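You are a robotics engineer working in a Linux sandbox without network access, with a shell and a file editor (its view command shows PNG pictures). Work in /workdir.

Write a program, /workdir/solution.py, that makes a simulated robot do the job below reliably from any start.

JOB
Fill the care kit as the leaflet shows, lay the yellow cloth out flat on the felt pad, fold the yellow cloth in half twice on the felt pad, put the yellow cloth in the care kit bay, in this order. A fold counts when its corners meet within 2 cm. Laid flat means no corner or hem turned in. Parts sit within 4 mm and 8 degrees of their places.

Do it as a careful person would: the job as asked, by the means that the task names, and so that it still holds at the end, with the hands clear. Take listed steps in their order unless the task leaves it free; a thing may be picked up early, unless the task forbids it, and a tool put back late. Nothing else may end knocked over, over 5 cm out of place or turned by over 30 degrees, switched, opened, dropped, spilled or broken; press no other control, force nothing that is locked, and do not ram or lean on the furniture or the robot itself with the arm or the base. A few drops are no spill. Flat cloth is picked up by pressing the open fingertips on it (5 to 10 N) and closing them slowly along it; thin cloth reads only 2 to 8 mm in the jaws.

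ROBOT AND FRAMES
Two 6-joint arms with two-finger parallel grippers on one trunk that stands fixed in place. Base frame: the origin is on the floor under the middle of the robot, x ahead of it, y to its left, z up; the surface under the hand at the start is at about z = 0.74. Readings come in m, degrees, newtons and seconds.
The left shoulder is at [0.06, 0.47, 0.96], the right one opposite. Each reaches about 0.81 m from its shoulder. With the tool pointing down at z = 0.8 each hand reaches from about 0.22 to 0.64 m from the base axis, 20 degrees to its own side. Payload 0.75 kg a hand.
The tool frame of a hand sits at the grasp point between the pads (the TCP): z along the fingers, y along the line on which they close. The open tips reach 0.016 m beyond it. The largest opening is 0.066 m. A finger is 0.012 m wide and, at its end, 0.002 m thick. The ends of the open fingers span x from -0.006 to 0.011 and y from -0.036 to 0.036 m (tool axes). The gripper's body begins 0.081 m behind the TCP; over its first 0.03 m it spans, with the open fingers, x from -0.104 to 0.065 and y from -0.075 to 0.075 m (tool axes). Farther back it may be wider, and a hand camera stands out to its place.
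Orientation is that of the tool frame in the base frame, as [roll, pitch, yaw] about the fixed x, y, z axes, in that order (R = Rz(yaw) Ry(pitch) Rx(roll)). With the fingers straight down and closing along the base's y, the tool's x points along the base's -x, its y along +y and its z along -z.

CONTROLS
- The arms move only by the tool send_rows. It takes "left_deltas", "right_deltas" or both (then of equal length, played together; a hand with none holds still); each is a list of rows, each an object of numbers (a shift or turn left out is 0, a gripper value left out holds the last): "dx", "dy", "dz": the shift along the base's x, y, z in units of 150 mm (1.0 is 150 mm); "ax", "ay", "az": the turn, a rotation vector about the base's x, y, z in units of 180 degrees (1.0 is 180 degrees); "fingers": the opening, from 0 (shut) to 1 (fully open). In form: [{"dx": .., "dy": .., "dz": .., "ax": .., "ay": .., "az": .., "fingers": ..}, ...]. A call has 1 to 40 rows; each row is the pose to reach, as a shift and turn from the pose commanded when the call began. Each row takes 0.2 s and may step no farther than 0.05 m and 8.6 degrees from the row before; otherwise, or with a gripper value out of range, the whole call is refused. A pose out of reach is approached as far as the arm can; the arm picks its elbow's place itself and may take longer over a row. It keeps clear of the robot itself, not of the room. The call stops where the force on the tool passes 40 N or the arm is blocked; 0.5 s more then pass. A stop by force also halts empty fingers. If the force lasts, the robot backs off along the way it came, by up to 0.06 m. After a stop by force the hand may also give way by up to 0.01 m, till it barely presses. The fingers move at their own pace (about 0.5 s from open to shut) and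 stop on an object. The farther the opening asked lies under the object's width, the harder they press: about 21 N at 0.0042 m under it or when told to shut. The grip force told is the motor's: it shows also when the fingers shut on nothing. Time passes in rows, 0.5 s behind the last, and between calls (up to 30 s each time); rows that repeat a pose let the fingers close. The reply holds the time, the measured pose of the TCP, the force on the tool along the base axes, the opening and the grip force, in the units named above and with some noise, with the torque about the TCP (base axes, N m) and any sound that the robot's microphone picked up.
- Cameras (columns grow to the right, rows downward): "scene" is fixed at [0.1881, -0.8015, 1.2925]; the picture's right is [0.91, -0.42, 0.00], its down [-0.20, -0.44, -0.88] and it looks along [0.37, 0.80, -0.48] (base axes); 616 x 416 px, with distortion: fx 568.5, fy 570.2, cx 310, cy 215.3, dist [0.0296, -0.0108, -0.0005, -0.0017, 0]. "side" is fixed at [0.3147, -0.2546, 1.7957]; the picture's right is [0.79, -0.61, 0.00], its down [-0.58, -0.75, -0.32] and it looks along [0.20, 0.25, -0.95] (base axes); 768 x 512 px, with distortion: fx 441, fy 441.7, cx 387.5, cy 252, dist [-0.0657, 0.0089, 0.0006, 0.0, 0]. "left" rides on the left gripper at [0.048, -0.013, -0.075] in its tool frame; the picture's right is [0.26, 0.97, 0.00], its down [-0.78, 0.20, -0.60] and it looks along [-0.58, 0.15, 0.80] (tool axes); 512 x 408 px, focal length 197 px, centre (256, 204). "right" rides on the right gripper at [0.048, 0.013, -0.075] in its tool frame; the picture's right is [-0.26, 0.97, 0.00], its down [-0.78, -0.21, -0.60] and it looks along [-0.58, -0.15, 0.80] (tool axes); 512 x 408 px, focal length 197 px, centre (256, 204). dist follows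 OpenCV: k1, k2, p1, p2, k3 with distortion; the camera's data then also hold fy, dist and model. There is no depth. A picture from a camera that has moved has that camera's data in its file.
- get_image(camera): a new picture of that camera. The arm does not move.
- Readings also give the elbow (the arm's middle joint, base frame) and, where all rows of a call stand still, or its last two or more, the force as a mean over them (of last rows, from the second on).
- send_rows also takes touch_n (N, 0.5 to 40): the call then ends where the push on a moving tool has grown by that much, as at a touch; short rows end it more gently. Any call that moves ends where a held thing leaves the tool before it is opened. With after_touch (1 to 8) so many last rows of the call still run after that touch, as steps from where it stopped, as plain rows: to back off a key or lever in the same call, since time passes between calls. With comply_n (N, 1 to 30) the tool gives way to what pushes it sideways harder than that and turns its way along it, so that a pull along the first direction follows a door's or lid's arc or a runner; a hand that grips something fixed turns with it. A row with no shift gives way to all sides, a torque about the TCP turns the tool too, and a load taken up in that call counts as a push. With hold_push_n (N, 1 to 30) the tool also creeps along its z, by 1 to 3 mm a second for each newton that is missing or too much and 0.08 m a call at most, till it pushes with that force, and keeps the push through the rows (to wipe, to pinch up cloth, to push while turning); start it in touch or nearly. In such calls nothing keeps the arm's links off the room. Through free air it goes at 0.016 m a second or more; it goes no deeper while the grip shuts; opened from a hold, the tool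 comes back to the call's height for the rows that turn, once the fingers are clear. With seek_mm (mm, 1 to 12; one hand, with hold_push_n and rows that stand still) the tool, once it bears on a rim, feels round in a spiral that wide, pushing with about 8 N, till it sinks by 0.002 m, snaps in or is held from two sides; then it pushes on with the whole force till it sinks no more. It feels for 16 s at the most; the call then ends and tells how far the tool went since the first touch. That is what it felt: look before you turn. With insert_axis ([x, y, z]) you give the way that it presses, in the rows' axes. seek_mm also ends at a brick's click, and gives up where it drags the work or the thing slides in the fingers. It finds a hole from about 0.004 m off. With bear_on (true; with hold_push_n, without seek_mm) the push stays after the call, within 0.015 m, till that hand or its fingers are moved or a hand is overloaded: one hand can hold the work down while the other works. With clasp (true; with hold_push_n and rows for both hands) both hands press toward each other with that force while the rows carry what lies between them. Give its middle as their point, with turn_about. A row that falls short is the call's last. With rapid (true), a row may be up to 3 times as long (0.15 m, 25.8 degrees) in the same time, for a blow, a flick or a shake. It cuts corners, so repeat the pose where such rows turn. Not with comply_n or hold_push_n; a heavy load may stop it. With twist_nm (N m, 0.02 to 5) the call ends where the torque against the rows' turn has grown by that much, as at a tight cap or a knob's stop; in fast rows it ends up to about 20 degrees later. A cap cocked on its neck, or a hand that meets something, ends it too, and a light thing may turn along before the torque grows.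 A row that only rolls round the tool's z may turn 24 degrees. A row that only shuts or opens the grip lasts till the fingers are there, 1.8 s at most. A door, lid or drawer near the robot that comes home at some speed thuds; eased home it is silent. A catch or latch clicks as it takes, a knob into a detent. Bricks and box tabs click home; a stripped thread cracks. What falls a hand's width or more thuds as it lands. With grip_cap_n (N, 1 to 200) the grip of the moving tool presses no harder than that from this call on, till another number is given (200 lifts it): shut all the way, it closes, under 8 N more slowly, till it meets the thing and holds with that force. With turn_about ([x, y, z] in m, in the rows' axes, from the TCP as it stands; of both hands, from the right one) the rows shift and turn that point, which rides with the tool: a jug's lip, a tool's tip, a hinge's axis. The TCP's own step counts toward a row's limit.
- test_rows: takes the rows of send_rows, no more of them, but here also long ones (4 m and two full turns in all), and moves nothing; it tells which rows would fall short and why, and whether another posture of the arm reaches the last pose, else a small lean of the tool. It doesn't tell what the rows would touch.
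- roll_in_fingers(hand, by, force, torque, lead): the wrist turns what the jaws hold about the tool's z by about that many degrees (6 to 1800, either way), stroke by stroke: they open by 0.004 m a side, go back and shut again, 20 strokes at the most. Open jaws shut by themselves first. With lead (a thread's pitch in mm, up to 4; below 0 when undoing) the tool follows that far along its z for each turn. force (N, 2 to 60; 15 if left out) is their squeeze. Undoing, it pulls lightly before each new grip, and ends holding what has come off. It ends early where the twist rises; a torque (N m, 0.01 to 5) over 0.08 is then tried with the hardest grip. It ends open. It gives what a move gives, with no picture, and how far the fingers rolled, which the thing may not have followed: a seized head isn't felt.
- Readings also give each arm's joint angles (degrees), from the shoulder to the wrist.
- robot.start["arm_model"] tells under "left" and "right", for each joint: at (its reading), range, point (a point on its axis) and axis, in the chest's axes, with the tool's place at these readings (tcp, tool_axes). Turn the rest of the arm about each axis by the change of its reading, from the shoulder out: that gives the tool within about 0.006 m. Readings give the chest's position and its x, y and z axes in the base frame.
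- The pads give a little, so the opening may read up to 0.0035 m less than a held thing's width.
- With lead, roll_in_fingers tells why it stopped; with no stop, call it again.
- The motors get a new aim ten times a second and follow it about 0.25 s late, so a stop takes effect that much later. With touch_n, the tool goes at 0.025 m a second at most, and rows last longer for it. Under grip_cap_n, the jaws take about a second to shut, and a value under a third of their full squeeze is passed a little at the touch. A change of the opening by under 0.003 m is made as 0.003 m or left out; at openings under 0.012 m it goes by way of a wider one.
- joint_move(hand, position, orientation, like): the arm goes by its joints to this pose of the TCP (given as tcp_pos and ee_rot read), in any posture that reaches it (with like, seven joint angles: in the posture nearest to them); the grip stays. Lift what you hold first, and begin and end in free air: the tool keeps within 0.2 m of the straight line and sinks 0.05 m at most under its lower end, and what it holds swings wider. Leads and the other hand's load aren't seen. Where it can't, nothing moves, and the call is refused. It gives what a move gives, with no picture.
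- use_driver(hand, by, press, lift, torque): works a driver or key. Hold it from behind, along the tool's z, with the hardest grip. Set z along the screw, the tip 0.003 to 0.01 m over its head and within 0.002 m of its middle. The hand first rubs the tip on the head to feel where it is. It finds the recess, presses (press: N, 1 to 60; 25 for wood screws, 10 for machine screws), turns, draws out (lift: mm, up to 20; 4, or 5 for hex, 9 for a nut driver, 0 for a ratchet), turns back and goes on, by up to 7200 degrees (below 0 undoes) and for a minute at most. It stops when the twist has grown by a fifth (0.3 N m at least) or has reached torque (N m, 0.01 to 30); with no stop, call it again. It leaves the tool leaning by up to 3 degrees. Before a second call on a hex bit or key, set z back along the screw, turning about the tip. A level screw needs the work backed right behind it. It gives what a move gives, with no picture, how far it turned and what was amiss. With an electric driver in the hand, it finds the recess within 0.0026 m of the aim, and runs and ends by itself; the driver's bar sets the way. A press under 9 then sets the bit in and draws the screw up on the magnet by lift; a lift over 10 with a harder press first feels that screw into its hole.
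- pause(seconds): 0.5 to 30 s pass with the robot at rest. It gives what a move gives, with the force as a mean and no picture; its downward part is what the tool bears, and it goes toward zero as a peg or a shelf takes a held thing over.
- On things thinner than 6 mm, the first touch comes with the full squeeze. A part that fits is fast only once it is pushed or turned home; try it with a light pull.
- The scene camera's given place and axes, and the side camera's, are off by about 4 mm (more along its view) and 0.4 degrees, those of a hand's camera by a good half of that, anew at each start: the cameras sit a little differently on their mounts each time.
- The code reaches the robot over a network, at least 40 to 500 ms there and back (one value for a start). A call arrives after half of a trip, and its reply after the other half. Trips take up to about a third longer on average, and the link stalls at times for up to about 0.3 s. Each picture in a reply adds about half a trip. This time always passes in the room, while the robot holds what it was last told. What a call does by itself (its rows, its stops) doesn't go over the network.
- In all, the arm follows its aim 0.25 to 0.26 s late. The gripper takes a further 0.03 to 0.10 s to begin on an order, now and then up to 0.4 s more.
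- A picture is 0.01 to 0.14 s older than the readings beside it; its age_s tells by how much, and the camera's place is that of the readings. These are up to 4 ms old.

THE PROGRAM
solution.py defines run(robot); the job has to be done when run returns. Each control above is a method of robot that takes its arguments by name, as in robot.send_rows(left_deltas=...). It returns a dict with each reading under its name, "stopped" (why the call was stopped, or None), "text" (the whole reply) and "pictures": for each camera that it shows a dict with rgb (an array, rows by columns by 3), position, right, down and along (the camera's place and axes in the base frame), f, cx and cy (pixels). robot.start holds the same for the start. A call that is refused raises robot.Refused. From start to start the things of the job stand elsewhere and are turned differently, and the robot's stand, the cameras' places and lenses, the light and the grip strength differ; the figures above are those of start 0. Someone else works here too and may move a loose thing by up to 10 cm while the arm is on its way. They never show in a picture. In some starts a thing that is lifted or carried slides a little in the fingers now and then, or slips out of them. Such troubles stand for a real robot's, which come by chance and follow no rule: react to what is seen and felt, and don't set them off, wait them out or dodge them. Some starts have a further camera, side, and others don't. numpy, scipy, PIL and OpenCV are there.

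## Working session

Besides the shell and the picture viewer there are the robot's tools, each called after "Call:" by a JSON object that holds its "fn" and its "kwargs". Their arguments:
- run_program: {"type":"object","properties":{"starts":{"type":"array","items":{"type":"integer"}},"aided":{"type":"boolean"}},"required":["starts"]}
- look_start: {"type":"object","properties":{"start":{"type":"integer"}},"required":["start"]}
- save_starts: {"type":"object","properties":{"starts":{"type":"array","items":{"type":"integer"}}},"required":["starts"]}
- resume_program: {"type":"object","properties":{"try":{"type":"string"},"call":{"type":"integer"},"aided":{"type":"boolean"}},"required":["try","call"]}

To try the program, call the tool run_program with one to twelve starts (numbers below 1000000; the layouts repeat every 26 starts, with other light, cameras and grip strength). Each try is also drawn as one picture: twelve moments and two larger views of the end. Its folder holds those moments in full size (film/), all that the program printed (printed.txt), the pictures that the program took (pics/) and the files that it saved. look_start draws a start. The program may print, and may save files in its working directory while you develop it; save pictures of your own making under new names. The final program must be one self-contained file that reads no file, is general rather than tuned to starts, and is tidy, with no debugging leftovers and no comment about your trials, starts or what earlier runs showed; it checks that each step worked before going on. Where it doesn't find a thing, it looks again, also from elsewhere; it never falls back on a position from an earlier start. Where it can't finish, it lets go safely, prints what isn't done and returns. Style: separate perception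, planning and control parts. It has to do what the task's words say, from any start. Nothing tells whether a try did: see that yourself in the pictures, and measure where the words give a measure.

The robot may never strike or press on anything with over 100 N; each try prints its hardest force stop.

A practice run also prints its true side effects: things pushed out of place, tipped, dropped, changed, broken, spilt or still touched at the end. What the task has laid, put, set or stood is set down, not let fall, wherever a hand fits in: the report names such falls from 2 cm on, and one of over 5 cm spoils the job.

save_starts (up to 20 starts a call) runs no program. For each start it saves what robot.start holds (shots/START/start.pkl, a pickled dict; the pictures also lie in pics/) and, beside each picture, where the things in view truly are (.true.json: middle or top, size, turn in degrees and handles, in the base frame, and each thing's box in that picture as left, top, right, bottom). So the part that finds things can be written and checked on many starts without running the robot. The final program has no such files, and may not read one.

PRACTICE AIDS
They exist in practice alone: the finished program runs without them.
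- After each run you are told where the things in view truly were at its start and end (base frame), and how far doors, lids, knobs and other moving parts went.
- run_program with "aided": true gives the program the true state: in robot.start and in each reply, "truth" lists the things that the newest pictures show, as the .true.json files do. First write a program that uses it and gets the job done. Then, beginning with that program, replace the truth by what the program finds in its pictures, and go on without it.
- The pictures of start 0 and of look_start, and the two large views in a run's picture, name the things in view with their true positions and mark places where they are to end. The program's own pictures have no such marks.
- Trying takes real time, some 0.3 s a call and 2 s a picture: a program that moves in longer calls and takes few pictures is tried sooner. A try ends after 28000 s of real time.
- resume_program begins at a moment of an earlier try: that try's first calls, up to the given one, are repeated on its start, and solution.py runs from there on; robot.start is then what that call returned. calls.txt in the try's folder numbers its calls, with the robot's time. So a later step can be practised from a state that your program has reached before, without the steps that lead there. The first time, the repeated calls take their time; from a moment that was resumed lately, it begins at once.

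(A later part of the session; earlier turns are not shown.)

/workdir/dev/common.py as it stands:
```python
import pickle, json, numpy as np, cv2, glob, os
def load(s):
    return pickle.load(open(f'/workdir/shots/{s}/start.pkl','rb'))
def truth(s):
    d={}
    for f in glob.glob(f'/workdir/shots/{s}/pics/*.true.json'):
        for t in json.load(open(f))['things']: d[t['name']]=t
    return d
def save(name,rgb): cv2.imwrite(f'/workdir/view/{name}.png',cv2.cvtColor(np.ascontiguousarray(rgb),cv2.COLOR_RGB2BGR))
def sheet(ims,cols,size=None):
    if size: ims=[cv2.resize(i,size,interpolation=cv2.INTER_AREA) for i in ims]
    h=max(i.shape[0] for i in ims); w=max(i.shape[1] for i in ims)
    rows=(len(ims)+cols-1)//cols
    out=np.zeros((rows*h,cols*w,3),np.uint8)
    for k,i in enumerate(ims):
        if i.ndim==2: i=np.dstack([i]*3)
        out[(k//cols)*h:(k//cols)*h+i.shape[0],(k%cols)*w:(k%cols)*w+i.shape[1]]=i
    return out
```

```bash
cd /workdir/dev; cat src/d_zcloth.py
```

```text
# ======================================================================================
# Planning: postures for hands that work on the cloth, and lanes to lay it down in
# ======================================================================================

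INSET = 0.036       # how far along its two hems a corner is held
PINCH_GAP = 0.042
BITES = {1: 0.021, 2: 0.038, 4: 0.038}      # how far inside their edge so many layers are scooped up
LAYER = 0.0008      # the thickness of a layer under a fingertip


def nip(tip, inward, dip=0.0):
    """The pose of a pinched spot of the cloth. Its x points into the cloth, and dips by an angle."""
    return Pose(rot_z(inward) @ rot_y(dip), np.array(tip, float))


def tip_of(pose):
    return pose.apply(TIPS)


def pinch_spot(corner, scene):
    depth = INSET * np.sqrt(2) if corner.angle < 130 * DEG else 0.022
    return nip(scene.ground(corner.point + corner.inward * depth), bearing(corner.inward))


def pinch_stroke(corner, scene):
    """The spots at which a pinch begins and ends. At a corner the hand goes inward as it shuts, not to pull on the hems."""
    spot = pinch_spot(corner, scene)
    return spot.shifted(-corner.inward * PINCH_GAP / 2 * (corner.angle < 130 * DEG)), spot


def farthest(kin, spots):
    return max(spots, key=lambda spot: overreach(kin, spot.p, spare=1))


def pinch_cost(arm, corner, scene):
    """How awkward it is for an arm to pinch a corner; infinite where it can't, or the fingers have no room."""
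    stroke, things = pinch_stroke(corner, scene), scene.others("pad")
    fingers = stroke[1].apply(list(itertools.product((-0.03, 0.01), (-0.033, 0.033), [0.01])))
    costs = pinch_options(arm.kin, farthest(arm.kin, stroke), things)[1]
    return min(costs, default=np.inf) if room(fingers, things).min() > 0.002 else np.inf


def tip_options(kin, tip, R, costs, things, near=None, turn=0.0):
    """The best postures that bring the fingertips to a point in one of many rotations, and their costs.

    They are near to a given posture, and leave room for a later turn about the vertical."""
    postures, span = kin.postures(R, tip - R @ TIPS)
    postures = postures[:, 0]
    roll = np.maximum(np.abs(postures[:, 5]), np.abs(postures[:, 5] - kin.side * turn))
    costs = costs + (np.maximum(0, span - 0.58) / 0.012) ** 2 + (postures[:, 3] / (60 * DEG)) ** 2
    costs += (np.maximum(0, 25 * DEG - postures[:, 4]) / (10 * DEG)) ** 2 + (roll / (110 * DEG)) ** 4
    if near is not None:
        costs += (((postures - near)[:, 3:] / (50 * DEG)) ** 2).sum(1)
    usable = np.flatnonzero(kin.within_limits(postures) & (span < 0.598) & (postures[:, 4] > 6 * DEG) & (postures[:, 0] < 73.5 * DEG))
    ranks = np.unique(np.geomspace(1, 4000, 600).astype(int)) - 1
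    best = usable[np.argsort(costs[usable])[ranks[ranks < len(usable)]]]
    _, joints, R, tcp = kin.chain(postures[best])
    body = room(BODY_POINTS @ R.swapaxes(-1, -2) + tcp[:, None], things).min(1)
    forearm = room(np.linspace(joints[:, 2], joints[:, 3], 8, axis=1), things).min(1) - FOREARM_RADIUS
    space = np.minimum(body, forearm)
    costs = costs[best] + (np.maximum(0, 0.02 - space) / 0.006) ** 2
    return postures[best][space > 0.005], costs[space > 0.005]


def pinch_options(kin, spot, things, turn=0.0):
    """Postures to pinch or press a spot in: the jaws close level and about across its x."""
    skew, lean, back = np.array(list(itertools.product(range(-45, 46, 5), range(-40, 56, 2), (0, 180)))).T
    R = tool_rotation(spot.yaw + (skew + back) * DEG, lean * DEG)
    return tip_options(kin, spot.p, R, (skew / 14) ** 2 + (lean / 25) ** 2 + back / 120, things, turn=turn)


def scoop_options(kin, spot, things, tilt, sides=None, skews=range(-25, 26, 5)):
    """Postures to scoop up an edge in: the jaws close about along the spot's x, the inner finger raised by a tilt.

    `sides` may tell, by the arms' kinematics, which way round a hand is to be."""
    side, skew, lean = np.array(list(itertools.product((sides or {}).get(kin, (-90, 90)), skews, range(-40, 56, 2)))).T
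    closing = rot_z(spot.yaw + skew * DEG)
    R = closing @ rot_y(-tilt) @ tool_rotation(side * DEG, lean * DEG)
    return tip_options(kin, spot.p, R, (skew / 7) ** 2 + (lean / 25) ** 2, things)


def scoop_pose(spot, R, gap, tilt):
    """The tool with its outer fingertip on the ground and the inner one over a spot, turned from a rotation to a tilt."""
    closing = R[:, 1] * np.sign(R[:, 1] @ spot.R[:, 0])
    turn = rot_exp(unit(np.cross(closing, UP)) * (tilt - np.arcsin(closing[2])))
    return Pose(turn @ R, spot.p + turn @ closing * [-1, -1, 1] * gap / 2 - turn @ R @ TIPS)


def carry_options(kin, spot, grip, things, near, ease):
    """Postures to hold a spot in. The lower it is, the closer the hand keeps to the rotation that it asks for."""
    turn, out, aside = np.array(list(itertools.product(range(-60, 61, 12), range(-36, 100, 4), range(-40, 41, 10)))).T * DEG
    outward = unit((spot.p - kin.shoulder) * [1, 1, 0])
    R = rot_exp(out[:, None] * np.cross(outward, UP) + aside[:, None] * outward) @ rot_z(turn) @ spot.R @ grip
    slack = np.interp(spot.p[2] - FELT, [0.02, 0.12], [12 * DEG, 30 * DEG]) * ease
    return tip_options(kin, spot.p, R, (turn ** 2 + out ** 2 + aside ** 2) / slack ** 2, things, near)


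def gripper_balls(kin, postures):
    _, _, R, tcp = kin.chain(postures)
    return BALLS[:, :3] @ R.swapaxes(-1, -2) + tcp[:, None]


def side_by_side(options):
    """From each arm's postures and costs, the cheapest choice that keeps the grippers apart: (cost, postures)."""
    if not all(len(costs) for _, costs in options.values()):
        return np.inf, None
    if len(options) == 1:
        (arm, (postures, costs)), = options.items()
        return costs.min(), {arm: postures[np.argmin(costs)]}
    one, other = (gripper_balls(arm.kin, postures) for arm, (postures, _) in options.items())
    apart = np.min([cdist(one[:, i], other[:, j]) - BALLS[i, 3] - BALLS[j, 3]
                    for i, j in itertools.product(range(len(BALLS)), repeat=2)], axis=0)
    costs = np.add.outer(*[costs for _, costs in options.values()]) + (np.maximum(0, 0.03 - apart) / 0.008) ** 2
    costs[apart < 0.008] = np.inf
    choice = np.unravel_index(np.argmin(costs), costs.shape)
    return costs[choice], {arm: postures[i] for (arm, (postures, _)), i in zip(options.items(), choice)}


def tip_line(ways, pace):
    """For arms that move in step from one posture to another: the postures that keep the tips on straight lines."""
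    ends = {arm: [arm.kin.forward(posture) @ Pose(np.eye(3), TIPS) for posture in way] for arm, way in ways.items()}
    steps = {arm: start.step_to(end) for arm, (start, end) in ends.items()}
    count = int(max(max(np.linalg.norm(step[3:]) / pace, np.linalg.norm(step[:3]) / (6 * DEG)) for step in steps.values())) + 1
    lines = {}
    for arm, step in steps.items():
        poses = [ends[arm][0].nudged(step * share) for share in np.arange(1, count + 1) / count]
        lines[arm] = [arm.kin.postures(pose.R, pose.apply(-TIPS))[0][0] for pose in poses]
    return lines


def halfway(start, end):
    """A stop between two stops: well over the table, and with two hands as far apart as they are."""
    tips = np.array([[stop[arm].p for arm in end] for stop in (start, end)])
    across = tips[:, -1] - tips[:, 0]
    half = unit(across.sum(0)) * np.linalg.norm(across, axis=1).min() / 2
    middle = np.maximum(tips.mean((0, 1)), [0, -np.inf, FELT + (0.22 if len(end) == 2 else 0.36)])
    return {arm: Pose(start[arm].nudged(start[arm].step_to(end[arm]) / 2).R, middle + side * half) for arm, side in zip(end, (-1, 1))}


def overreach(kin, tips, spare=0.0):
    """How far fingertips lie outside of what an arm reaches with ease, and with some to spare."""
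    way = tips - kin.shoulder
    distance = np.linalg.norm(way[..., :2], axis=-1)
    limit = np.interp(tips[..., 2] - FELT, [0, 0.05, 0.11, 0.2], [0.70, 0.745, 0.775, 0.79])
    inward = (kin.side * np.arctan2(way[..., 1], way[..., 0]) - 69 * DEG) * distance
    return np.maximum(0, np.max([distance - limit, 0.18 - distance, inward], axis=0) + spare)


@dataclass
class Lay:
    """A way to lay the cloth down, in the frame of a lane.

    The hands pass in step through `path`, as x and height, to either side of the lane's x. The cloth will run from
    the right and the left one in the directions `splay`; while it hangs, they aim in the directions `aloft`. The
    corners `area` are to lie on the bare top, and `corners` tells which hand is to pinch the cloth next, and where,
    give or take `spare`. In these points, y counts in half widths."""

    path: list
    splay: tuple
    aloft: tuple
    area: list
    corners: dict
    spare: float = 0.02
    turns: range = range(-20, 21, 5)
    dip: float = 0

    def stops(self, lane, arms, span):
        def spot(x, height, side):
            inward = np.interp(height, [0.035, 0.2], [self.splay[side], self.aloft[side]])
            return lane @ nip([x, (side - 0.5) * span, height], inward * DEG, self.dip * DEG)

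        return [{arm: spot(x, height, int(arm.hand == "left")) for arm in arms} for x, height in self.path]

    def lane(self, scene, arms, holding, span, wish):
        """The lane nearest to a wished one in which the arms reach and the cloth has room."""
        offsets = np.arange(-0.26, 0.13, 0.01)
        ways = np.array(list(itertools.product(offsets, offsets, np.array(self.turns) * DEG)))
        R, p = rot_z(ways[:, 2]) @ wish.R, wish.p + ways * [1, 1, 0]

        def placed(points):
            return np.array(points, float) @ R.swapaxes(-1, -2) + p[:, None]

        def flat(points):
            return np.c_[points, np.zeros(len(points))] * [1, span / 2 + INSET, 0]

        costs, tall = ((ways / [0.06, 0.06, 8 * DEG]) ** 2).sum(1), scene.others("pad", "tray")
        for arm in holding:
            tips = placed([stop[arm].p for stop in self.stops(upright(0, 0, 0), holding, span)])
            costs += (overreach(arm.kin, tips).max(1) / 0.002) ** 2
            costs += sum((np.maximum(0, 0.045 - thing.distance(tips[:, -2:]).min(1)) / 0.003) ** 2 for thing in tall)
        for arm in [arm for arm in arms if arm.hand in self.corners]:
            corner = placed(flat([self.corners[arm.hand]]))[:, 0]
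            costs += (overreach(arm.kin, corner, self.spare) / 0.005) ** 2 + (np.maximum(0, 0.04 - scene.from_pad_edge(corner)) / 0.012) ** 2
        area = flat(self.area)
        area = np.linspace(area, np.roll(area, 1, 0), 6, endpoint=False).reshape(-1, 3)
        area = np.vstack([area, (area + area.mean(0)) / 2])
        area, mirrored = placed(area), placed(area * [1, -1, 1])
        costs += 150 * np.clip((0.025 - scene.from_tray(area)) / 0.04, 0, 1).mean(1)
        for points, give in ((area, 0.003), (mirrored, 0.01)):
            costs += sum((np.maximum(0, 0.025 - thing.distance(points + UP * 0.03).min(1)) / give) ** 2 for thing in tall)
        costs += (np.maximum(0, scene.table_edge + 0.015 - area[..., 0].min(1)) / 0.008) ** 2
        best = np.argmin(costs)
        LOG("lane", p[best].round(3), round(bearing(R[best][:, 0]) / DEG), round(costs[best], 1))
        return Pose(R[best], scene.ground(p[best]))


def _across(near, far):
    return [(near, -1), (far, -1), (far, 1), (near, 1)]


_NEAR_CORNERS = {"right": (INSET, -0.75), "left": (INSET, 0.75)}
# From any one point: the corner farthest from it lands first, and is drawn out straight.
TRAIL = Lay([(-0.07, 0.45), (-0.04, 0.39), (0.16, 0.2), (0.30, 0.13)], (-170, -150), (-170, -150),
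            [(0.01, -1), (0.15, -1.5), (0.15, 1.5), (0.01, 1)], {"right": (0.15, 0)}, 0.03)
# The same where it hangs short.
SHORT_TRAIL = replace(TRAIL, path=[(0, 0.31), (0.03, 0.23), (0.16, 0.12), (0.26, 0.08)])
# From any two points far apart: a corner comes to point away from the robot.
TRIANGLE = Lay([(0.27, 0.27), (0.27, 0.22), (0.20, 0.18), (0.04, 0.035), (0, 0.012)], (60, -60), (60, -60),
               [(0, -1), (0.22, 0), (0, 1)], {"left": (0.15, 0)})
# With a corner in the left hand: its neighbour lands open where the right hand reaches it.
SLANT = Lay([(-0.075, 0.29), (-0.075, 0.25), (-0.01, 0.215), (0.13, 0.09), (0.13, 0.05)], (15, -135), (15, -135),
            [(-0.01, 1), (-0.01, 0.4), (0.1, 0.4), (0.25, 1)], {"right": (INSET, 0.8)}, 0.045, range(0, 16, 5))
# From two neighbouring corners: all of it lands flat.
FLAT = Lay([(0.335, 0.29), (0.335, 0.25), (0.265, 0.215), (0.08, 0.035), (INSET, 0.007)], (45, -45), (45, -80),
           _across(0, 0.31), _NEAR_CORNERS)
# Where it may lie flat for both hands to reach its near hem.
IN_REACH = Lay([(BITES[1] + 0.01, 0)], (0, 0), (0, 0), _across(0, CLOTH_SIDE), {}, turns=range(1))
# Its far hem stays down all the while, so that it can't curl: it is drawn back, and rolls over as the hands go forward.
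HALF = Lay([(-0.06, 0.11), (-0.11, 0.225), (0, 0.235), (0.10, 0.23), (0.14, 0.12), (0.12, 0.09)], (0, 0), (0, 0), _across(0, 0.15), {})
ONTO_HEM = Lay([(0.024, 0.03), (0.012, 0.007)], (0, 0), (0, 0), _across(0, 0.15), {}, dip=-35)


def near_corners(cloth, right_arm, left_arm, scene):
    """Two open corners, one for each arm, that lie a side apart with the cloth spread beyond them; or None."""
    for right, left in itertools.permutations([corner for corner in cloth.corners if corner.flaw < 1.3], 2):
        across = left.point - right.point
        onward = unit(np.cross(across, UP))
        if (0.88 < np.linalg.norm(across) / CLOTH_SIDE < 1.03 and across[1] > 0.15 and cloth.area > 0.7 * CLOTH_SIDE ** 2
                and ((cloth.outline - right.point) @ onward).min() > -0.035
                and pinch_cost(right_arm, right, scene) + pinch_cost(left_arm, left, scene) < 25):
            return {right_arm: right, left_arm: left}
    return None


def apex(cloth, lane, held, arm, scene):
    """The most promising corner that points along a lane, far from a held point."""
    def cost(corner):
        distance = np.linalg.norm(corner.point - held)
        return max(corner.flaw, 0.8) - min(corner.lengths.min(), 0.08) / 0.06 + max(0, abs(distance - 0.22) - 0.04) / 0.04

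    options = [corner for corner in cloth.corners if corner.flaw < 2.6 and np.linalg.norm(corner.point - held) > 0.15
               and lane.local(corner.point)[0] > 0.1 and corner.inward @ lane.R[:, 0] < -0.3 and pinch_cost(arm, corner, scene) < 25]
    return min(options, key=cost, default=cloth.tip(lane.R[:, 0]))


def neighbour(cloth, held, arm, scene):
    """The open corner from which a whole hem runs to a held one, with the cloth on its right; or None."""
    options = [corner for corner in cloth.corners if corner.flaw < 1.5 and 0.21 < np.linalg.norm(corner.point - held) < 0.265
               and abs(wrap(bearing(held - corner.point) - bearing(corner.inward) - 41 * DEG)) < 15 * DEG
               and corner.lengths[1] > 0.09 and pinch_cost(arm, corner, scene) < 25]
    return min(options, key=lambda corner: corner.flaw, default=None)


def hem_end(cloth, lane, arm, scene):
    """The tip in reach that is nearest to the end of a hem laid down along the left of a lane."""
    tips = [cloth.tip(heading_vector(lane.yaw + turn * DEG)) for turn in (135, 180, 210, 240)]
    return next((tip for tip in tips if pinch_cost(arm, tip, scene) < 25), tips[0])


def first_pinch(cloth, arm, scene, attempt):
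    """Where to take up a heap: at best a hem near a corner that lies open, else any corner or edge. Later attempts vary."""
    options = [(3 + min(corner.flaw, 3), corner) for corner in cloth.corners]
    options += [(7, cloth.tip(heading_vector(turn * DEG))) for turn in range(0, 360, 45)]
    for corner in cloth.corners:
        for edge, other, length in zip(corner.edges, corner.edges[::-1], corner.lengths):
            along = min(length - 0.027, 0.06)
            if corner.flaw < 1.2 and along > 0.03:
                hem = Corner.straight(corner.point + edge * along, unit(other - edge * (other @ edge)))
                options.append((corner.flaw + (0.06 - along) / 0.03, hem))
    costs = [cost + RANDOM.uniform(0, attempt - 1) + pinch_cost(arm, corner, scene) / 8 for cost, corner in options]
    return options[np.argmin(costs)][1]


def hem_spots(cloth, scene, inset=0.028):
    """Where the right and the left hand scoop up the near hem."""
    right, _, _, left = cloth.rectangle()
    along = unit((left - right) * [1, 1, 0])
    inward = np.cross(along, UP)
    spots = [nip(scene.ground(point + inward * BITES[1]), bearing(inward)) for point in (right + along * inset, left - along * inset)]
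    return [spot.shifted(inward * (BITES[1] - cloth.depth(spot))) for spot in spots]


def arch(strip, scene, inset=0.046):
    """Where to scoop up the left end of a strip, the stops that turn it over onto the right end, and where that spot lands."""
    near_goal, far_goal, far, near = strip.rectangle()
    way = unit((near_goal - near) * [1, 1, 0])
    start = nip(scene.ground(near + unit(far - near) * inset + way * BITES[2]), bearing(way))
    end = nip(scene.ground(near_goal + unit(far_goal - near_goal) * inset - way * (BITES[2] + 0.004)), bearing(way))
    return start, [nip(start.p + (end.p - start.p) * done + UP * height, start.yaw, dip * DEG) for done, height, dip in ARCH], end


ARCH = [(0.3, 0.062, 35), (0.55, 0.075, 50), (0.8, 0.062, 55), (1, 0.035, 45)]


def open_side(packet, scene):
    """Where to scoop up all four layers."""
    near, far = packet.rectangle()[:2]
    inward = unit(np.cross(UP, far - near))
    return nip(scene.ground((near + far) / 2 + inward * BITES[4]), bearing(inward))


def into_bay(start, bay):
    """The stops that draw the folded cloth from a spot by its open side over the rim of the bay."""
    path = [(0.14, 0.04, 0), (0.10, 0.046, 0), (0.02, 0.04, 0), (-0.03, 0.028, -10), (-0.033, 0.01, -25)]
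    return [start.raised(0.028)] + [bay @ nip([0, y, z], 90 * DEG, dip * DEG) for y, z, dip in path if y < bay.local(start.p)[1] - 0.01]
```

```bash
cd /workdir/dev; cat src/e_zcloth.py; cat m_all.py; cat cz.py
```

```text
# ======================================================================================
# Control: hands that pinch the cloth, carry it and slide it
# ======================================================================================


class Pinches:
    """The hands that hold the cloth, each with its rotation relative to the cloth at its pinch."""

    HOVER = 0.07

    def __init__(self, scene, travel):
        self.scene, self.travel, self.grips = scene, travel, {}

    @property
    def obstacles(self):
        return self.scene.others("pad")

    def standing(self):
        return {arm: (arm.posture[None], np.zeros(1)) for arm in self.grips}

    def choose(self, strokes, options, *arguments):
        """For each arm a posture, and the poses of its tool along a stroke, clear of a hand that holds the cloth already."""
        ends = {arm: farthest(arm.kin, stroke) for arm, stroke in strokes.items()}
        things = self.obstacles + [Limb(arm, lower=self.HOVER - 0.02) for arm in self.grips if arm not in strokes]
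        cost, postures = side_by_side(self.standing() | {arm: options(arm.kin, end, things, *arguments) for arm, end in ends.items()})
        if not np.isfinite(cost):
            raise Mishap("the cloth is out of reach")
        LOG("  choose", round(cost, 1), [(postures[arm] / DEG).round().tolist() for arm in strokes])
        return {arm: (postures[arm], *[arm.kin.forward(postures[arm]).shifted(spot.p - ends[arm].p) for spot in stroke])
                for arm, stroke in strokes.items()}

    def hover(self, arm, tool, posture, gap):
        """Goes over a pose of the tool, and tells what is seen from there."""
        over = arm.kin.inverse(tool.raised(self.HOVER), posture, reach=0.604, margin=DEG)
        if over is None:
            raise Mishap("the cloth is out of reach")
        self.travel(arm, over, gap)
        return Cloth([self.scene.look(arm)], self.scene)

    @staticmethod
    def press(arm, tool, push):
        arm.glide(tool.raised(0.02), tool.raised(0.005), pace=0.02)
        arm.settle(tool.raised(0.005), TIPS, 0.0012, 1)
        arm.glide(tool, pace=0.01, push=-UP * push)

    @staticmethod
    def sweep(arm, start, end, gap, push):
        """Works the fingers slowly to an opening, pressed down, while the tool goes from one pose to another."""
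        first, last = (arm.kin.inverse(pose, arm.posture, reach=0.6045, margin=DEG) for pose in (start, end))
        if first is None or last is None:
            raise Mishap("the cloth is out of reach")
        gaps = np.r_[np.linspace(arm.gap, gap, int(abs(gap - arm.gap) / 0.005) + 2)[1:], gap]
        postures = first + (last - first) * ((gaps - arm.gap) / (gap - arm.gap))[:, None]
        force = (unit(end.p - start.p) * [1, 1, 0] * min(0.8 * push, 4) - UP * push)
        try:
            perform({arm: [arm.lead(posture, np.sign(last - first), force) for posture in postures]}, list(gaps))
        except Interrupted:
            arm.grip(gap)

    def pinch(self, corners, turn=0.0):
        """Pinches corners, a finger on each side of the line that halves them."""
        strokes = {arm: pinch_stroke(corner, self.scene) for arm, corner in corners.items()}
        for arm, (posture, wide, shut) in self.choose(strokes, pinch_options, turn).items():
            corner, shift = corners[arm], np.zeros(3)
            for gap, push in ((PINCH_GAP, 5), (PINCH_GAP + 0.006, 8), (PINCH_GAP + 0.012, 8)):
                seen = self.hover(arm, wide.shifted(shift), posture, gap)
                closer = seen.corner_near(corner.point + shift, 0.022) if corner.angle < np.pi else None
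                if closer and closer.flaw < max(1, corner.flaw):
                    shift = (closer.point - corner.point) * [1, 1, 0]
                elif not seen.covers(tip_of(shut) + shift, 0.006):
                    raise Mishap("the corner is no longer where it was")
                self.press(arm, wide.shifted(shift), push)
                self.sweep(arm, wide.shifted(shift), shut.shifted(shift), 0, push)
                LOG("  pinch", arm.hand, closer and round(closer.flaw, 1), TRUE(corner.point + shift), ((tip_of(arm.pose) - tip_of(shut) - shift) * 1000).round().tolist(), "gap", arm.gap)
                if self.holds(arm):
                    break
                arm.glide(arm.pose.raised(0.03))
            self.grips[arm] = strokes[arm][1].R.T @ shut.R
            self.check(arm)
        self.carry([self.now(0.025)])

    def scoop(self, cloth, spots, layers, sides=None):
        """The inner finger holds the cloth down at a spot, and the outer one sweeps the edge up against it."""
        bite = BITES[layers]
        strokes = {arm: (spot.shifted(-spot.R[:, 0] * bite / 2), spot) for arm, spot in spots.items()}
        for arm, (posture, _, tool) in self.choose(strokes, scoop_options, 2 * DEG * layers, sides).items():
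            for deeper, aside, steeper in ((0, 0, 0.8), (0.003, 0.006, 1.8), (-0.003, -0.006, 2.8), (0.002, 0, -0.5), (0, 0.01, 1.3)):
                spot, gap = spots[arm].shifted(spots[arm].R[:, 1] * aside), bite + deeper + 0.009
                seen = self.hover(arm, scoop_pose(spot, tool.R, gap, 2 * DEG * layers), posture, gap)
                shift = bite + deeper - seen.depth(spot)
                if not seen.agrees(cloth, spot.p, layers) or abs(shift) > 0.02:
                    LOG("  shift", shift, seen.agrees(cloth, spot.p, layers))
                    raise Mishap("the cloth is no longer where it was")
                spot = spot.shifted(spot.R[:, 0] * shift)
                if self.sweep_up(arm, spot, tool.R, layers, steeper * DEG):
                    break
                self.lay_back(arm, spot)
            else:
                raise Mishap("the edge of the cloth can't be taken up")
            self.grips[arm] = spot.R.T @ tool.R

    def sweep_up(self, arm, spot, R, layers, steeper):
        """One try at scooping, and a lift. Tells whether the jaws hold the cloth, with no layer left behind."""
        gap, push = arm.gap, 5 if layers == 1 else 10
        tilts = np.full(2, LAYER * layers / gap)
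        if layers > 1:
            tilts = self.feel_tilt(arm, spot, R, tilts[0], push) + steeper + np.array([-0.5, 2.4]) * DEG * layers
        wide, shut = scoop_pose(spot, R, gap, tilts[0]), scoop_pose(spot, R, 0, tilts[1])
        if layers > 1:
            arm.glide(wide, push=-UP * push)
        else:
            self.press(arm, wide, push)
        self.sweep(arm, wide, shut, 0, push)
        LOG("  scoop", arm.hand, (tilts / DEG).round(1), ((tip_of(arm.pose) - spot.p) * 1000).round(1), "gap", arm.gap)
        arm.glide(arm.pose.raised(0.02), pace=0.01)
        if layers != 2 or not self.holds(arm):
            LOG("  lifted", arm.gap)
            return arm.gap > 0.0013
        arm.glide(shut.shifted(spot.R @ [0.04, 0, 0.042]), pace=0.012)
        seen = Cloth([self.scene.look(arm)], self.scene)
        beside = 0.022 * np.sign(arm.pose.R[:, 0] @ spot.R[:, 1])
        LOG("  lifted", arm.gap, [int(seen.covers(spot.apply([x, beside, 0]), 0.003)) for x in np.arange(-0.035, 0.021, 0.005)]); SNAP()
        return arm.gap > 0.0013 and not seen.covers(spot.apply([-0.008, beside, 0]), 0.003)

    def feel_tilt(self, arm, spot, R, guess, push):
        """The tilt at which both fingertips bear, from the hand's heights as it rests on the one and on the other."""
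        poses = [scoop_pose(spot, R, arm.gap, guess + offset * DEG) for offset in (-4, 5)]
        self.press(arm, poses[0], push)
        first = arm.pose
        arm.glide(poses[1], push=-UP * push)
        tilts = [np.arcsin(pose.R[2, 1]) * np.sign(R[:, 1] @ spot.R[:, 0]) for pose in (first, arm.pose)]
        felt = np.mean(tilts) + (tip_of(first) - tip_of(arm.pose))[2] / arm.gap
        LOG("  felt", round(felt / DEG, 1), round(guess / DEG, 1))
        return felt if abs(felt - guess) < 3 * DEG else guess

    @staticmethod
    def lay_back(arm, spot):
        """Brings what the jaws may hold back to a spot, and lets it go."""
        tool = Pose(arm.pose.R, spot.apply([-0.006, 0, 0.007]) - arm.pose.R @ TIPS)
        arm.glide(tool, pace=0.012)
        arm.grip(0.025)
        arm.glide(tool.shifted(spot.R @ [-0.008, 0, 0.035]))

    def slide(self, arm, cloth, start, end, layers):
        """Draws the cloth along under the open fingertips."""
        stroke = [nip(self.scene.ground(point) + UP * LAYER * (layers - 1), bearing(end - start)) for point in (start, end)]
        posture, first, last = self.choose({arm: stroke}, pinch_options)[arm]
        if not self.hover(arm, first, posture, OPENING).agrees(cloth, start):
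            raise Mishap("the cloth is no longer where it was")
        self.draw(arm, first, last)

    def rub(self, arm, cloth, spot, stroke):
        """Draws a spot near the edge along under the shut fingertips. Its x points away from that edge."""
        posture, first, last = self.choose({arm: (spot, spot.shifted(stroke))}, scoop_options, 0)[arm]
        seen = self.hover(arm, first, posture, 0.03)
        shift = cloth.depth(spot) - seen.depth(spot)
        if not seen.agrees(cloth, spot.p):
            raise Mishap("the cloth is no longer where it was")
        shift = spot.R[:, 0] * (shift if abs(shift) < 0.015 else 0)
        arm.grip(0.004)
        self.draw(arm, first.shifted(shift), last.shifted(shift))

    def draw(self, arm, start, end, push=3):
        self.press(arm, start, push)
        with suppress(Interrupted):
            arm.glide(end, pace=0.01, push=-UP * push)
        PIC(arm)
        arm.glide(arm.pose.raised(0.01), arm.pose.raised(0.06))

    def now(self, rise=0.0):
        """The stop at which the hands are, or one above it."""
        return {arm: Pose(arm.pose.R @ grip.T, tip_of(arm.pose) + UP * rise) for arm, grip in self.grips.items()}

    @property
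    def span(self):
        return np.linalg.norm(np.ptp([spot.p for spot in self.now().values()], axis=0))

    def stretch(self, arm, other):
        """Draws one hand away from the other till the cloth holds it back. Tells how far apart they may be."""
        with suppress(Interrupted):
            while self.span < 0.31:
                before, away = self.span, unit(tip_of(arm.pose) - tip_of(other.pose))
                arm.glide(arm.pose.shifted(away * 0.022), pace=0.011)
                self.check(arm, other)
                if self.span < before + 0.014:
                    break
        return self.span - 0.008

    def turn(self, arm, R):
        """Turns a hand about its fingertips, as near to a rotation as it can."""
        self.move([{arm: Pose(R @ self.grips[arm].T, tip_of(arm.pose))}], ease=0.15)

    @staticmethod
    def holds(arm):
        return 0.0009 < arm.gap < 0.018

    def check(self, *arms):
        if not all(map(self.holds, arms)):
            raise Mishap("the cloth is not in the fingers")

    def move(self, stops, pace=0.025, ease=1.0):
        """Passes through stops, each a spot by arm. `ease` is how freely the hands may turn from what the spots ask for."""
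        course = [{arm: arm.posture for arm in stops[0]}]
        for stop in stops:
            cost, postures = side_by_side(self.standing() | {
                arm: carry_options(arm.kin, spot, self.grips[arm], self.obstacles, course[-1][arm], ease) for arm, spot in stop.items()})
            if not np.isfinite(cost):
                LOG("  no way", {arm.hand: spot.p.round(3) for arm, spot in stop.items()})
                raise Mishap("the cloth can't be carried there")
            course.append(postures)
        lines = [tip_line({arm: (a[arm], b[arm]) for arm in stops[0]}, pace) for a, b in zip(course, course[1:])]
        perform({arm: arm.script([posture for line in lines for posture in line[arm]]) for arm in stops[0]})

    def carry(self, stops, pace=0.025):
        self.move(stops, pace)
        self.check(*self.grips)

    def leave(self, stop):
        """Sets scooped edges down at a stop, and draws the opened fingers out from under them."""
        self.carry([stop], pace=0.012)
        for arm, spot in stop.items():
            arm.settle(Pose(arm.pose.R, spot.p - arm.pose.R @ TIPS), TIPS, 0.0015, 2)
        LOG("  leave", [((tip_of(arm.pose) - spot.p) * 1000).round().tolist() for arm, spot in stop.items()]); SNAP()
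        for arm in stop:
            arm.grip(arm.gap + 0.014)
        backs = [{arm: spot.shifted(UP * rise - arm.pose.R[:, 2] * back) for arm, spot in self.now().items()} for back, rise in ((0.03, 0), (0.03, 0.05))]
        try:
            self.move(backs, pace=0.012, ease=0.3)
        finally:
            self.grips.clear()

    def comb(self, arm, spot, gap=0.04):
        """Sets an end that is turned over down at a spot, opens the jaws ahead of it, and tips its standing edge forward."""
        def tool(opening, tilt, ahead=0.0, rise=0.0):
            return scoop_pose(spot.shifted(spot.R @ [opening + ahead, 0, rise]), R, opening, tilt * DEG)

        side = -90 * np.sign(arm.pose.R[:, 1] @ spot.R[:, 0])
        R = self.choose({arm: (spot, spot.shifted(0.075 * spot.R[:, 0]))}, scoop_options, 0, {arm.kin: [side]})[arm][1].R
        arm.glide(tool(arm.gap, -20), pace=0.012)
        arm.settle(tool(arm.gap, -20), TIPS, 0.0015, 2)
        self.check(arm)
        gaps = np.linspace(arm.gap, gap, 6)[1:]
        postures = [arm.posture_for(tool(opening, tilt), arm.posture) for opening, tilt in zip(gaps, (-10, -3, 2, 4, 4))]
        perform({arm: arm.script(postures)}, [*gaps, gap, gap])
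        del self.grips[arm]
        arm.glide(tool(gap, 6, 0.008, 0.01), tool(gap, 12, 0.025, 0.016), tool(gap, 14, 0.048, 0.012), pace=0.008)
        arm.glide(arm.pose.raised(0.04))
        PIC(arm)

    def smooth(self, arm, corner, outward, layers=1, push=3):
        """One finger holds the top layer down while the other strokes it out to a corner."""
        spot = nip(self.scene.ground(corner - outward * 0.064) + UP * 0.0013 * (layers - 1), bearing(outward))
        posture, tool, _ = self.choose({arm: (spot, spot.shifted(0.06 * outward))}, scoop_options, 0)[arm]
        shut, wide = (scoop_pose(spot.shifted(outward * gap), tool.R, gap, tilt * DEG) for gap, tilt in ((0.006, 8), (0.062, 2)))
        self.hover(arm, shut, posture, 0.006)
        self.press(arm, shut, push)
        self.sweep(arm, shut, wide, 0.062, push)
        PIC(arm)
        arm.glide(arm.pose.raised(0.01), arm.pose.raised(0.05))

    def release(self, *arms, gap=PINCH_GAP + 0.004, push=3):
        """Presses the pinches down and draws them out smooth as the fingers open; then lifts the hands."""
        for arm in arms:
            spot = self.now()[arm]
            down = arm.pose.shifted(self.scene.ground(spot.p) - spot.p)
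            with suppress(Mishap):
                if push:
                    arm.glide(down, pace=0.01, push=-UP * push)
                    self.sweep(arm, down, down.shifted(-heading_vector(spot.yaw) * gap / 2), gap, push)
            if arm.gap < gap / 2:
                arm.grip(gap)
        with suppress(Mishap):
            if arms:
                self.move([{arm: self.now(rise)[arm] for arm in arms} for rise in (0.012, 0.08)])
        for arm in arms:
            del self.grips[arm]


def PIC(arm):
    pass


def TRUE(point):
    pass
import sys; sys.path.insert(0,'/workdir/dev')
import cz
from cz import *
STATE['real']=1500; STATE['grace']=300
FULL=(78,80,85,92)
def body(J,W,r):
    K=J.K=KitWork(J); full=START in FULL
    J.survey() if full else quick_survey(J)
    LOG('survey done',r.last['clock'],r.n)
    try:
        if full: K.fill(); cz.parts_report(); LOG('FILLED',J.clock,[p.name for p in K.missing])
        W.finish()
        if full: K.fill()
        for a in J.arms: J.park(a)
    finally:
        print('missing',full and [p.name for p in K.missing],'stage',W.stage,W.stowed); r.get_image(camera='scene'); cz.parts_report()
run=main(body)
"""cloth pipeline helpers (development only)"""
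import sys; sys.path.insert(0,'/workdir/dev')
import lib
from lib import *
from rec import *
import traceback,ck,time,os
START=int(os.getcwd().split('start')[-1]) if 'start' in os.getcwd() else -1
STATE={}
def truth():
    r=STATE['r']; t=r.truth.get('yellow cloth')
    return t
def corners(): return np.array(truth()['own_corners'])
def SHOW(c,views,size=300,half=.21):
    r=STATE['r']; v=views[-1]
    m=c.middle if c.found else v.on_level(np.array([256,115.]),FELT)
    g=np.stack(np.meshgrid(np.linspace(m[1]+half,m[1]-half,size),np.linspace(m[0]+half,m[0]-half,size)),-1)[...,::-1]; g=np.dstack([g,np.full((size,size),FELT)])
    im=np.clip(sample(v.rgb,v.project(g))*.85,0,255).astype(np.uint8).copy()
    px=lambda p:tuple(np.round([(m[1]+half-p[1])/2/half*(size-1),(m[0]+half-p[0])/2/half*(size-1)]).astype(int).tolist())
    if c.found:
        for p in c.outline[c.cut][::4]: cv2.circle(im,px(p),0,(255,0,255),-1)
        for k in c.corners:
            if k.flaw<2.5: cv2.putText(im,f'{k.flaw:.1f}',px(k.point-k.inward*.02+[-.005,.015,0]),0,.4,(0,255,0) if k.flaw<1 else (255,255,255),1)
    t=truth()
    if t:
        for k in corners(): cv2.circle(im,px(k),2,(255,0,0),-1)
    cv2.putText(im,f"{r.n} {r.tag} {c.area/.0784:.2f} {t and t['lies_open']}",(2,12),0,.42,(255,60,60),1)
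    cv2.imwrite(f'show_{r.n:04d}.png',im[...,::-1])
lib.SHOW=SHOW
def TRUE(p):
    if not truth(): return None
    d=p-corners(); d=d[np.argmin(np.linalg.norm(d,axis=1))]; return (d*1000).round().astype(int).tolist()
lib.TRUE=TRUE
def wrapped(cls,name):
    f=getattr(cls,name)
    def g(s,*a,**k):
        r=STATE['r']; r.tag=name; lib.LOG(f'[{r.n}] t={r.last["clock"]:.0f} {name}'); return f(s,*a,**k)
    setattr(cls,name,g)
for n in 'mend lower_hem take_lowest take_apex take_neighbour lay_flat slide fold_once fold_again put_down stow'.split():
    if hasattr(ClothWork,n): wrapped(ClothWork,n)
def main(body,run=None,n=None):
    def run_(robot):
        r=STATE['r']=Rec(robot)
        if isinstance(run,list): J=ck.load(r,*ck.find(robot.start,run))
        elif run: J=ck.load(r,run,n)
        else: J=Job(r)
        if not hasattr(J,'W'): J.W=ClothWork(J)
        STATE['J']=J
        try: body(J,J.W,r)
        except TimeUp: print('time up')
        except Exception: print(traceback.format_exc()[-500:])
        ck.save(J,r); r.done()
    return run_
def quick_survey(J):
    tray = J.find_landmark("tray", J.right, [(0.53, -0.08), (0.5, 0.1), (0.55, -0.3)])
    for view in ((0.28, 60, 0), (0.30, -50, 20), (0.33, 0, 40)): J.look_at(J.right, tray, *view)
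    for view in ((0.32, 0, 15), (0.30, -40, 35)): J.look_at(J.left, tray, *view)
    pad = J.find_landmark("pad", J.left, [(0.55, tray[1] + 0.32), (0.55, 0.4), (0.5, 0.15)])
    views=[J.look_at(J.left, pad, *view) for view in ((0.30, 60, 0), (0.30, -60, 10), (0.33, 20, 30))]
    J.scene.find("leaflet", views)
def spread(groups=None):
    K=corners(); D=cdist(K,K); return np.sort(D[np.triu_indices(4,1)]*1000).round().astype(int).tolist()
def rel():
    K=corners(); return ((K-K[0])*1000).round().astype(int).tolist(), round(float(K[0,2]),3), spread()
lib.REL=lambda: truth() and (truth()["lies_open"],*rel()[::2])
def close(J,W,r,tag,at,d=.2):
    r.tag=tag; W.view(J.left,np.array(at),d)
class TimeUp(Exception): pass
def late(extra=0):
    if time.time()-STATE['r'].t0>STATE.get('real',1500)+extra: LOG('TIME',lib.REL()); raise TimeUp()
_step=ClothWork.step
def step(s):
    ck.save(s.job,STATE['r']); late(0 if s.stage is None else STATE.get('grace',100)); _step(s)
    if s.stowed: LOG('DONE',s.job.clock,lib.REL())
ClothWork.step=step
_lay=ClothWork.lay
def lay(s,*a):
    late(); return _lay(s,*a)
ClothWork.lay=lay
def snap():
    r=STATE['r']; t=r.tag; r.tag='snap'; r.get_image(camera='scene'); r.tag=t
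    if truth(): LOG('  snap',[(tip_of(a.pose)*1000).round().tolist() for a in STATE['J'].arms],(corners()*1000).round().astype(int).tolist(),r.last['left_finger_gap'],r.last['right_finger_gap'])
lib.SNAP=snap
_st=Pinches.stretch
def _stretch(s,*a):
    v=_st(s,*a); lib.LOG('  span',round(v,3)); return v
Pinches.stretch=_stretch
def in_tray(name):
    r=STATE['r']; t=r.truth.get(name); T=r.truth.get('care kit tray')
    if not t or not T: return None
    p=[p for p in PARTS if p.name==name][0]; d=upright(*T['centre'][:2],TABLE,(T['yaw']+90)*DEG).local([*t['centre'][:2],t['foot_top_z'][0]])-p.seat.p
    return (d*1000).round().astype(int).tolist(),t['tilt'],round(float(wrap((t['yaw']-T['yaw']-90)*DEG-p.turn,p.symmetry)/DEG)) if p.symmetry else 0
lib.PEEK=lambda arm,part: LOG('  true',in_tray(part.name))
def parts_report(): LOG('PARTS',[in_tray(p.name) for p in PARTS])
_at=KitWork.attempt
def _attempt(s,action,*a):
    r=STATE['r']; r.tag=a[0].name if a else action.__name__
    late(100)
    LOG(f'[{r.n}] t={r.last["clock"]:.0f} {r.tag}'); _at(s,action,*a)
KitWork.attempt=_attempt
def pic(arm):
    r=STATE['r']; t=r.tag; r.tag='snap'; r.get_image(camera=arm.hand); r.tag=t
    if truth(): LOG('  pic',(tip_of(arm.pose)*1000).round().tolist(),(corners()*1000).round().astype(int).tolist(),arm.gap)
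lib.PIC=pic
```

```bash
cd /workdir/dev; cat src/c_sight.py; cat src/h_run.py
```

```text
# ======================================================================================
# Perception: the cloth's silhouette and its corners
# ======================================================================================

CELL = 0.001
CELLS = np.stack(np.meshgrid(np.arange(0.12, 0.80, CELL), np.arange(-0.45, 0.72, CELL), [TABLE]), -1)[:, :, 0]


def bearing(vector):
    return np.arctan2(vector[1], vector[0])


def fit_line(points):
    """A point of the line through points, its direction from the first to the last, and their largest distance from it."""
    middle = points.mean(0)
    along = np.linalg.svd(points - middle, full_matrices=False)[2][0]
    along *= np.sign(along @ (points[-1] - points[0]))
    return middle, along, np.abs(np.cross(points - middle, along)[:, 2]).max()


@dataclass
class Corner:
    """A corner of the silhouette, with the directions and straight lengths of the two edges that leave it.

    Its flaw is under 1 where it looks like a corner of the cloth that lies open."""

    point: np.ndarray
    edges: np.ndarray
    lengths: np.ndarray
    angle: float
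    flaw: float

    @staticmethod
    def straight(point, inward):
        """A point of an edge, taken as a corner."""
        return Corner(point, np.array([inward, inward]), np.zeros(2), np.pi, np.inf)

    @property
    def inward(self):
        return unit(self.edges.sum(0))


class Cloth:
    """The largest yellow patch in some views, as it lies on the table. `cut` marks where its outline is out of sight."""

    def __init__(self, views, scene):
        cells = scene.ground(CELLS) + UP * 0.002
        total, weight = 0, 1e-6
        for view in views:
            tray = np.zeros_like(view.clear)
            view.paint(tray, scene.things["tray"].pose.apply(TRAY.corners), 1, margin=1)
            yellow = np.where(tray > 0, view.yellowness(np.inf) - 0.28, view.yellowness(150) - 0.22)
            trust = np.minimum(cv2.distanceTransform(view.clear.astype(np.uint8), cv2.DIST_L2, 3) / 20, 1) ** 2
            laid = sample(np.dstack([yellow, trust]), view.project(cells))
            total, weight = total + laid[..., 0] * laid[..., 1], weight + laid[..., 1]
        self.unseen = ndimage.binary_dilation(weight < 1e-3, iterations=3)
        patch = cv2.morphologyEx((total / weight > 0.001).astype(np.uint8), cv2.MORPH_OPEN, np.ones((3, 3)))
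        contours = cv2.findContours(patch, cv2.RETR_EXTERNAL, cv2.CHAIN_APPROX_NONE)[0]
        contour = max(contours, key=cv2.contourArea, default=np.zeros((1, 1, 2), np.int32))
        self.area = (cv2.contourArea(contour) + len(contour) / 2) * CELL ** 2
        self.patch = cv2.drawContours(np.zeros_like(patch), [contour], 0, 1, -1)
        self.found, self.corners = self.area > 0.03 ** 2, []
        if self.found:
            self.middle = cells[self.patch > 0].mean(0)
            self._trace(contour[::-1, 0])
            self.corners = [corner for corner in map(self._corner, self._bends()) if corner]

    def _trace(self, contour):
        """The outline, anticlockwise, in steps of one cell."""
        points = ndimage.gaussian_filter1d(CELLS[contour[:, 1], contour[:, 0]], 1.2, axis=0, mode="wrap")
        way = np.r_[0, np.cumsum(np.linalg.norm(np.diff(points, axis=0), axis=1))]
        steps = np.arange(0, way[-1], CELL)
        self.outline = np.stack([np.interp(steps, way, values) for values in points.T], -1)
        self.cut = np.interp(steps, way, self.unseen[contour[:, 1], contour[:, 0]]) > 0

    def _bends(self):
        before, after = self.outline - np.roll(self.outline, 14, 0), np.roll(self.outline, -14, 0) - self.outline
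        turn = np.arctan2(np.cross(before, after)[:, 2], (before * after).sum(1))
        return np.flatnonzero((turn > 35 * DEG) & (turn == ndimage.maximum_filter1d(turn, 31, mode="wrap")))

    def _corner(self, index):
        arms = [(index + way * np.arange(300)) % len(self.outline) for way in (1, -1)]
        if any(self.cut[arm[:20]].any() for arm in arms):
            return None
        middles, edges, wobbles = map(np.array, zip(*[fit_line(self.outline[arm[6:30]]) for arm in arms]))
        angle = np.arccos(np.clip(edges[0] @ edges[1], -1, 1))
        meeting = middles[0] + edges[0] * np.linalg.lstsq((edges * [[1], [-1]]).T, middles[1] - middles[0], rcond=None)[0][0]
        tip = self.outline[index]
        blunt = np.linalg.norm(self.outline - meeting, axis=1).min()
        lengths = []
        for arm, middle, edge in zip(arms, middles, edges):
            offsets = self.outline[arm[6:]] - middle
            astray = (np.abs(np.cross(offsets, edge)[:, 2]) > 0.003 + 0.12 * np.abs(offsets @ edge)) | self.cut[arm[6:]]
            lengths.append((6 + np.argmax(np.r_[astray, True])) * CELL)
        flaw = max(abs(angle - np.pi / 2) / (18 * DEG), blunt / 0.005, wobbles.max() / 0.0022)
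        return Corner(meeting if blunt < 0.004 else tip, edges, np.array(lengths), angle, flaw)

    def covers(self, point, within):
        """Whether the cloth lies near a point, as far as that can be seen."""
        near = np.linalg.norm((CELLS - point)[..., :2], axis=-1) < within
        return bool(self.patch[near].any() or self.unseen[near].any())

    def depth(self, spot):
        """How far back along its x the outline lies from a pose; infinite where that isn't seen."""
        points = spot.local(self.outline[~self.cut]) if self.found else np.zeros((0, 3))
        return -min(points[np.abs(points[:, 1]) < 0.004, 0], default=-np.inf)

    def corner_near(self, point, within):
        """The least flawed corner near a point, or None."""
        near = [corner for corner in self.corners if np.hypot(*(corner.point - point)[:2]) < within]
        return min(near, key=lambda corner: corner.flaw + np.hypot(*(corner.point - point)[:2]) / within, default=None)

    def tip(self, direction):
        """What sticks out farthest in a direction, as a corner."""
        point = self.outline[np.argmax(np.where(self.cut, -np.inf, self.outline @ direction))]
        return self.corner_near(point, 0.02) or Corner.straight(point, -direction)

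    def squared(self, corner, frame):
        """Where two edges along a frame's axes meet, going by their parts beyond a corner's tip, which may be curled."""
        points, meeting = frame.local(self.outline[~self.cut]), frame.local(corner.point)
        offsets = np.abs(points - meeting)
        for across, along in ((0, 1), (1, 0)):
            edge = (np.abs(offsets[:, along] - 0.043) < 0.018) & (offsets[:, across] < 0.024)
            if edge.sum() > 10:
                meeting[across] = np.median(points[edge, across])
        return frame.apply(meeting)

    def box(self):
        """The least rectangle round it: the pose of its middle, turned by 45 degrees at most, and its sides."""
        centre, _, angle = cv2.minAreaRect(self.outline[:, :2].astype(np.float32))
        pose = upright(*centre, self.middle[2], wrap(angle * DEG, np.pi / 2))
        return pose, np.ptp(pose.local(self.outline), axis=0)[:2]

    def quadrangle(self):
        """Its near right, far right, far left and near left corner."""
        return [self.tip(heading_vector(self.box()[0].yaw + turn * DEG)) for turn in (-135, -45, 45, 135)]

    def rectangle(self):
        """The points of its quadrangle, squared."""
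        return [self.squared(corner, self.box()[0]) for corner in self.quadrangle()]

    def worst_corner(self):
        """The corner of its quadrangle that lies farthest from its place, and that place, going by the other three.

        The axes of that pose run along the hems, outward."""
        corners = self.quadrangle()
        points = np.array([corner.point for corner in corners])
        hems = np.linalg.norm(points - np.roll(points, 1, 0), axis=1)
        diagonals = np.linalg.norm(points - np.roll(points, 2, 0), axis=1)
        faults = np.abs(hems - 0.276) + np.abs(np.roll(hems, -1) - 0.276) + np.abs(diagonals - 0.39)
        worst = np.argmax(faults + [0.012 * min(corner.flaw, 2.5) for corner in corners])
        _, before, opposite, after = np.roll(points, -worst, 0)
        yaw = bearing(unit(before - opposite) + unit(after - opposite)) - np.pi / 4
        return corners[worst], upright(*(opposite + rot_z(yaw) @ [0.277, 0.277, 0]), yaw)

    def nearest(self, point):
        return self.outline[np.argmin(np.linalg.norm(self.outline - point, axis=1))]

    def beyond(self, pose, half):
        """How far it sticks out of a rectangle."""
        return (np.abs(pose.local(self.outline)[:, :2]) - half).max()

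    def is_flat(self, share, hem, flaw):
        """Whether it covers a share of its full area, with no hem shorter and no corner more flawed than given."""
        corners = self.quadrangle()
        return self.area > share * CLOTH_SIDE ** 2 and all(
            corner.flaw < flaw and np.linalg.norm(corner.point - last.point) > hem for corner, last in zip(corners, np.roll(corners, 1)))

    def folds(self):
        """How often it is neatly folded in half, the first crease lying across; None if it lies otherwise."""
        corners, sides = self.quadrangle(), self.box()[1] / CLOTH_SIDE
        area = self.area / CLOTH_SIDE ** 2
        LOG("shape", round(area, 3), (sides * 280).round(), [round(1000 * np.linalg.norm(a.point - b.point)) for a, b in zip(corners, corners[1:] + corners)], round(area / sides.prod(), 2), [round(float(corner.flaw), 1) for corner in corners], [TRUE(corner.point) and TRUE(corner.point)[:2] for corner in corners], REL())
        if self.is_flat(0.93, 0.258, 1.6) or self.is_flat(0.965, 0.258, 2.1):
            return 0
        for folds, nominal in ((1, [0.5, 1]), (2, [0.5, 0.5])):
            if np.abs(sides - nominal).max() < 0.075 and area > 0.83 * sides.prod():
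                return folds
        return None

    def agrees(self, earlier, point, layers=1):
        """Whether what is seen of the outline around a point lies where it lay. A thick pile looks larger from close by."""
        seen = self.outline[~self.cut & (np.hypot(*(self.outline - point).T[:2]) < 0.14)][::4] if self.found else []
        return len(seen) > 10 and np.percentile(cdist(seen, earlier.outline[::4]).min(1), 70) < 0.008 + 0.005 * layers


def REL():
    pass


def table_edge(view):
    """How near to the robot the table is seen to reach."""
    bare = sample((view.likelihood("table") > 10) * view.clear, view.project(CELLS))
    wide = np.flatnonzero((bare > 0.5).sum(0) * CELL > 0.2)
    return CELLS[0, wide[0], 0] if len(wide) else np.inf


# ======================================================================================
# The job as a whole
# ======================================================================================


def run(robot):
    job = Job(robot)
    kit, cloth = KitWork(job), ClothWork(job)
    try:
        job.survey()
        kit.fill()
        cloth.finish()
        kit.fill()
    except Mishap as mishap:
        print(f"Given up: {mishap}.")
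    for arm in job.arms:
        with suppress(Mishap):
            job.park(arm)
    undone = [f"the {part.name} is not in its pocket" for part in kit.missing]
    undone += ["the cloth does not lie folded twice in the bay"] * (not cloth.stowed)
    print("Not done: " + "; ".join(undone) + "." if undone else "Done.")
```

```bash
cd /workdir; for d in runs/113_start* runs/136_start*; do s=${d##*start}; echo "$s $(grep -m1 ' tip ' $d/printed.txt | cut -c1-60) | $(grep -m1 '^shape\|shape' <(sed -n '/lay_flat/,$p' $d/printed.txt) | cut -c1-130)"; done; cat dev/flats.py | head -30; cat dev/t63.py
```

```text
52  | 
53  | 
54  | 
56  | 
57  | 
58  | 
60  | 
62  | 
65  | 
68  | 
70  | 
73  | 
55  | 
61  | 
78  | 
79  | 
80  | 
82  | 
83  | 
85  | 
88  | 
89  | 
90  | 
92  | 
"""flats.py RUN starts cols size: the last look after each lay_flat / slide / fold"""
import glob,cv2,sys,re,os
from common import save,sheet
ims=[]; size=int(sys.argv[4]); tags=sys.argv[5].split(',') if len(sys.argv)>5 else ('lay_flat','slide')
for s in sys.argv[2].split(','):
    d=f"/workdir/runs/{sys.argv[1]}_start{s}"
    ev=[(int(a),b) for a,b in re.findall(r'^\[(\d+)\] t=\d+ (\w+)',open(d+'/log.txt').read(),re.M)]+[(9999,'')]
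    S=sorted(glob.glob(d+'/show_*.png'))
    for (n,t),(m,_) in zip(ev,ev[1:]):
        f=[f for f in S if n<int(f[-8:-4])<=m]
        if t in tags and f:
            im=cv2.resize(cv2.imread(f[0])[...,::-1].copy(),(size,size),interpolation=cv2.INTER_AREA); cv2.putText(im,s,(2,size-4),0,.5,(255,255,255),1); ims.append(im)
print(len(ims)); save('a',sheet(ims,int(sys.argv[3])))
import glob,re,cv2,os
from common import save,sheet
ims=[]
for d in sorted(glob.glob('/workdir/runs/113_*')+glob.glob('/workdir/runs/136_*')):
    L=open(d+'/log.txt').read(); m=re.search(r'\[(\d+)\] t=\d+ take_apex',L); a=re.search(r'\[(\d+)\] t=\d+ take_neighbour',L)
    if not m or not a: continue
    f=[f for f in sorted(glob.glob(d+'/show_*.png')) if int(m[1])<int(f[-8:-4])<int(a[1])][-1]
    im=cv2.resize(cv2.imread(f)[...,::-1].copy()[20:220],(330,220)); im=(255*(im/255.)**1.6).astype('uint8'); cv2.putText(im,os.path.basename(d),(2,215),0,.45,(255,255,255),1); ims.append(im)
save('a',sheet(ims,5))
```

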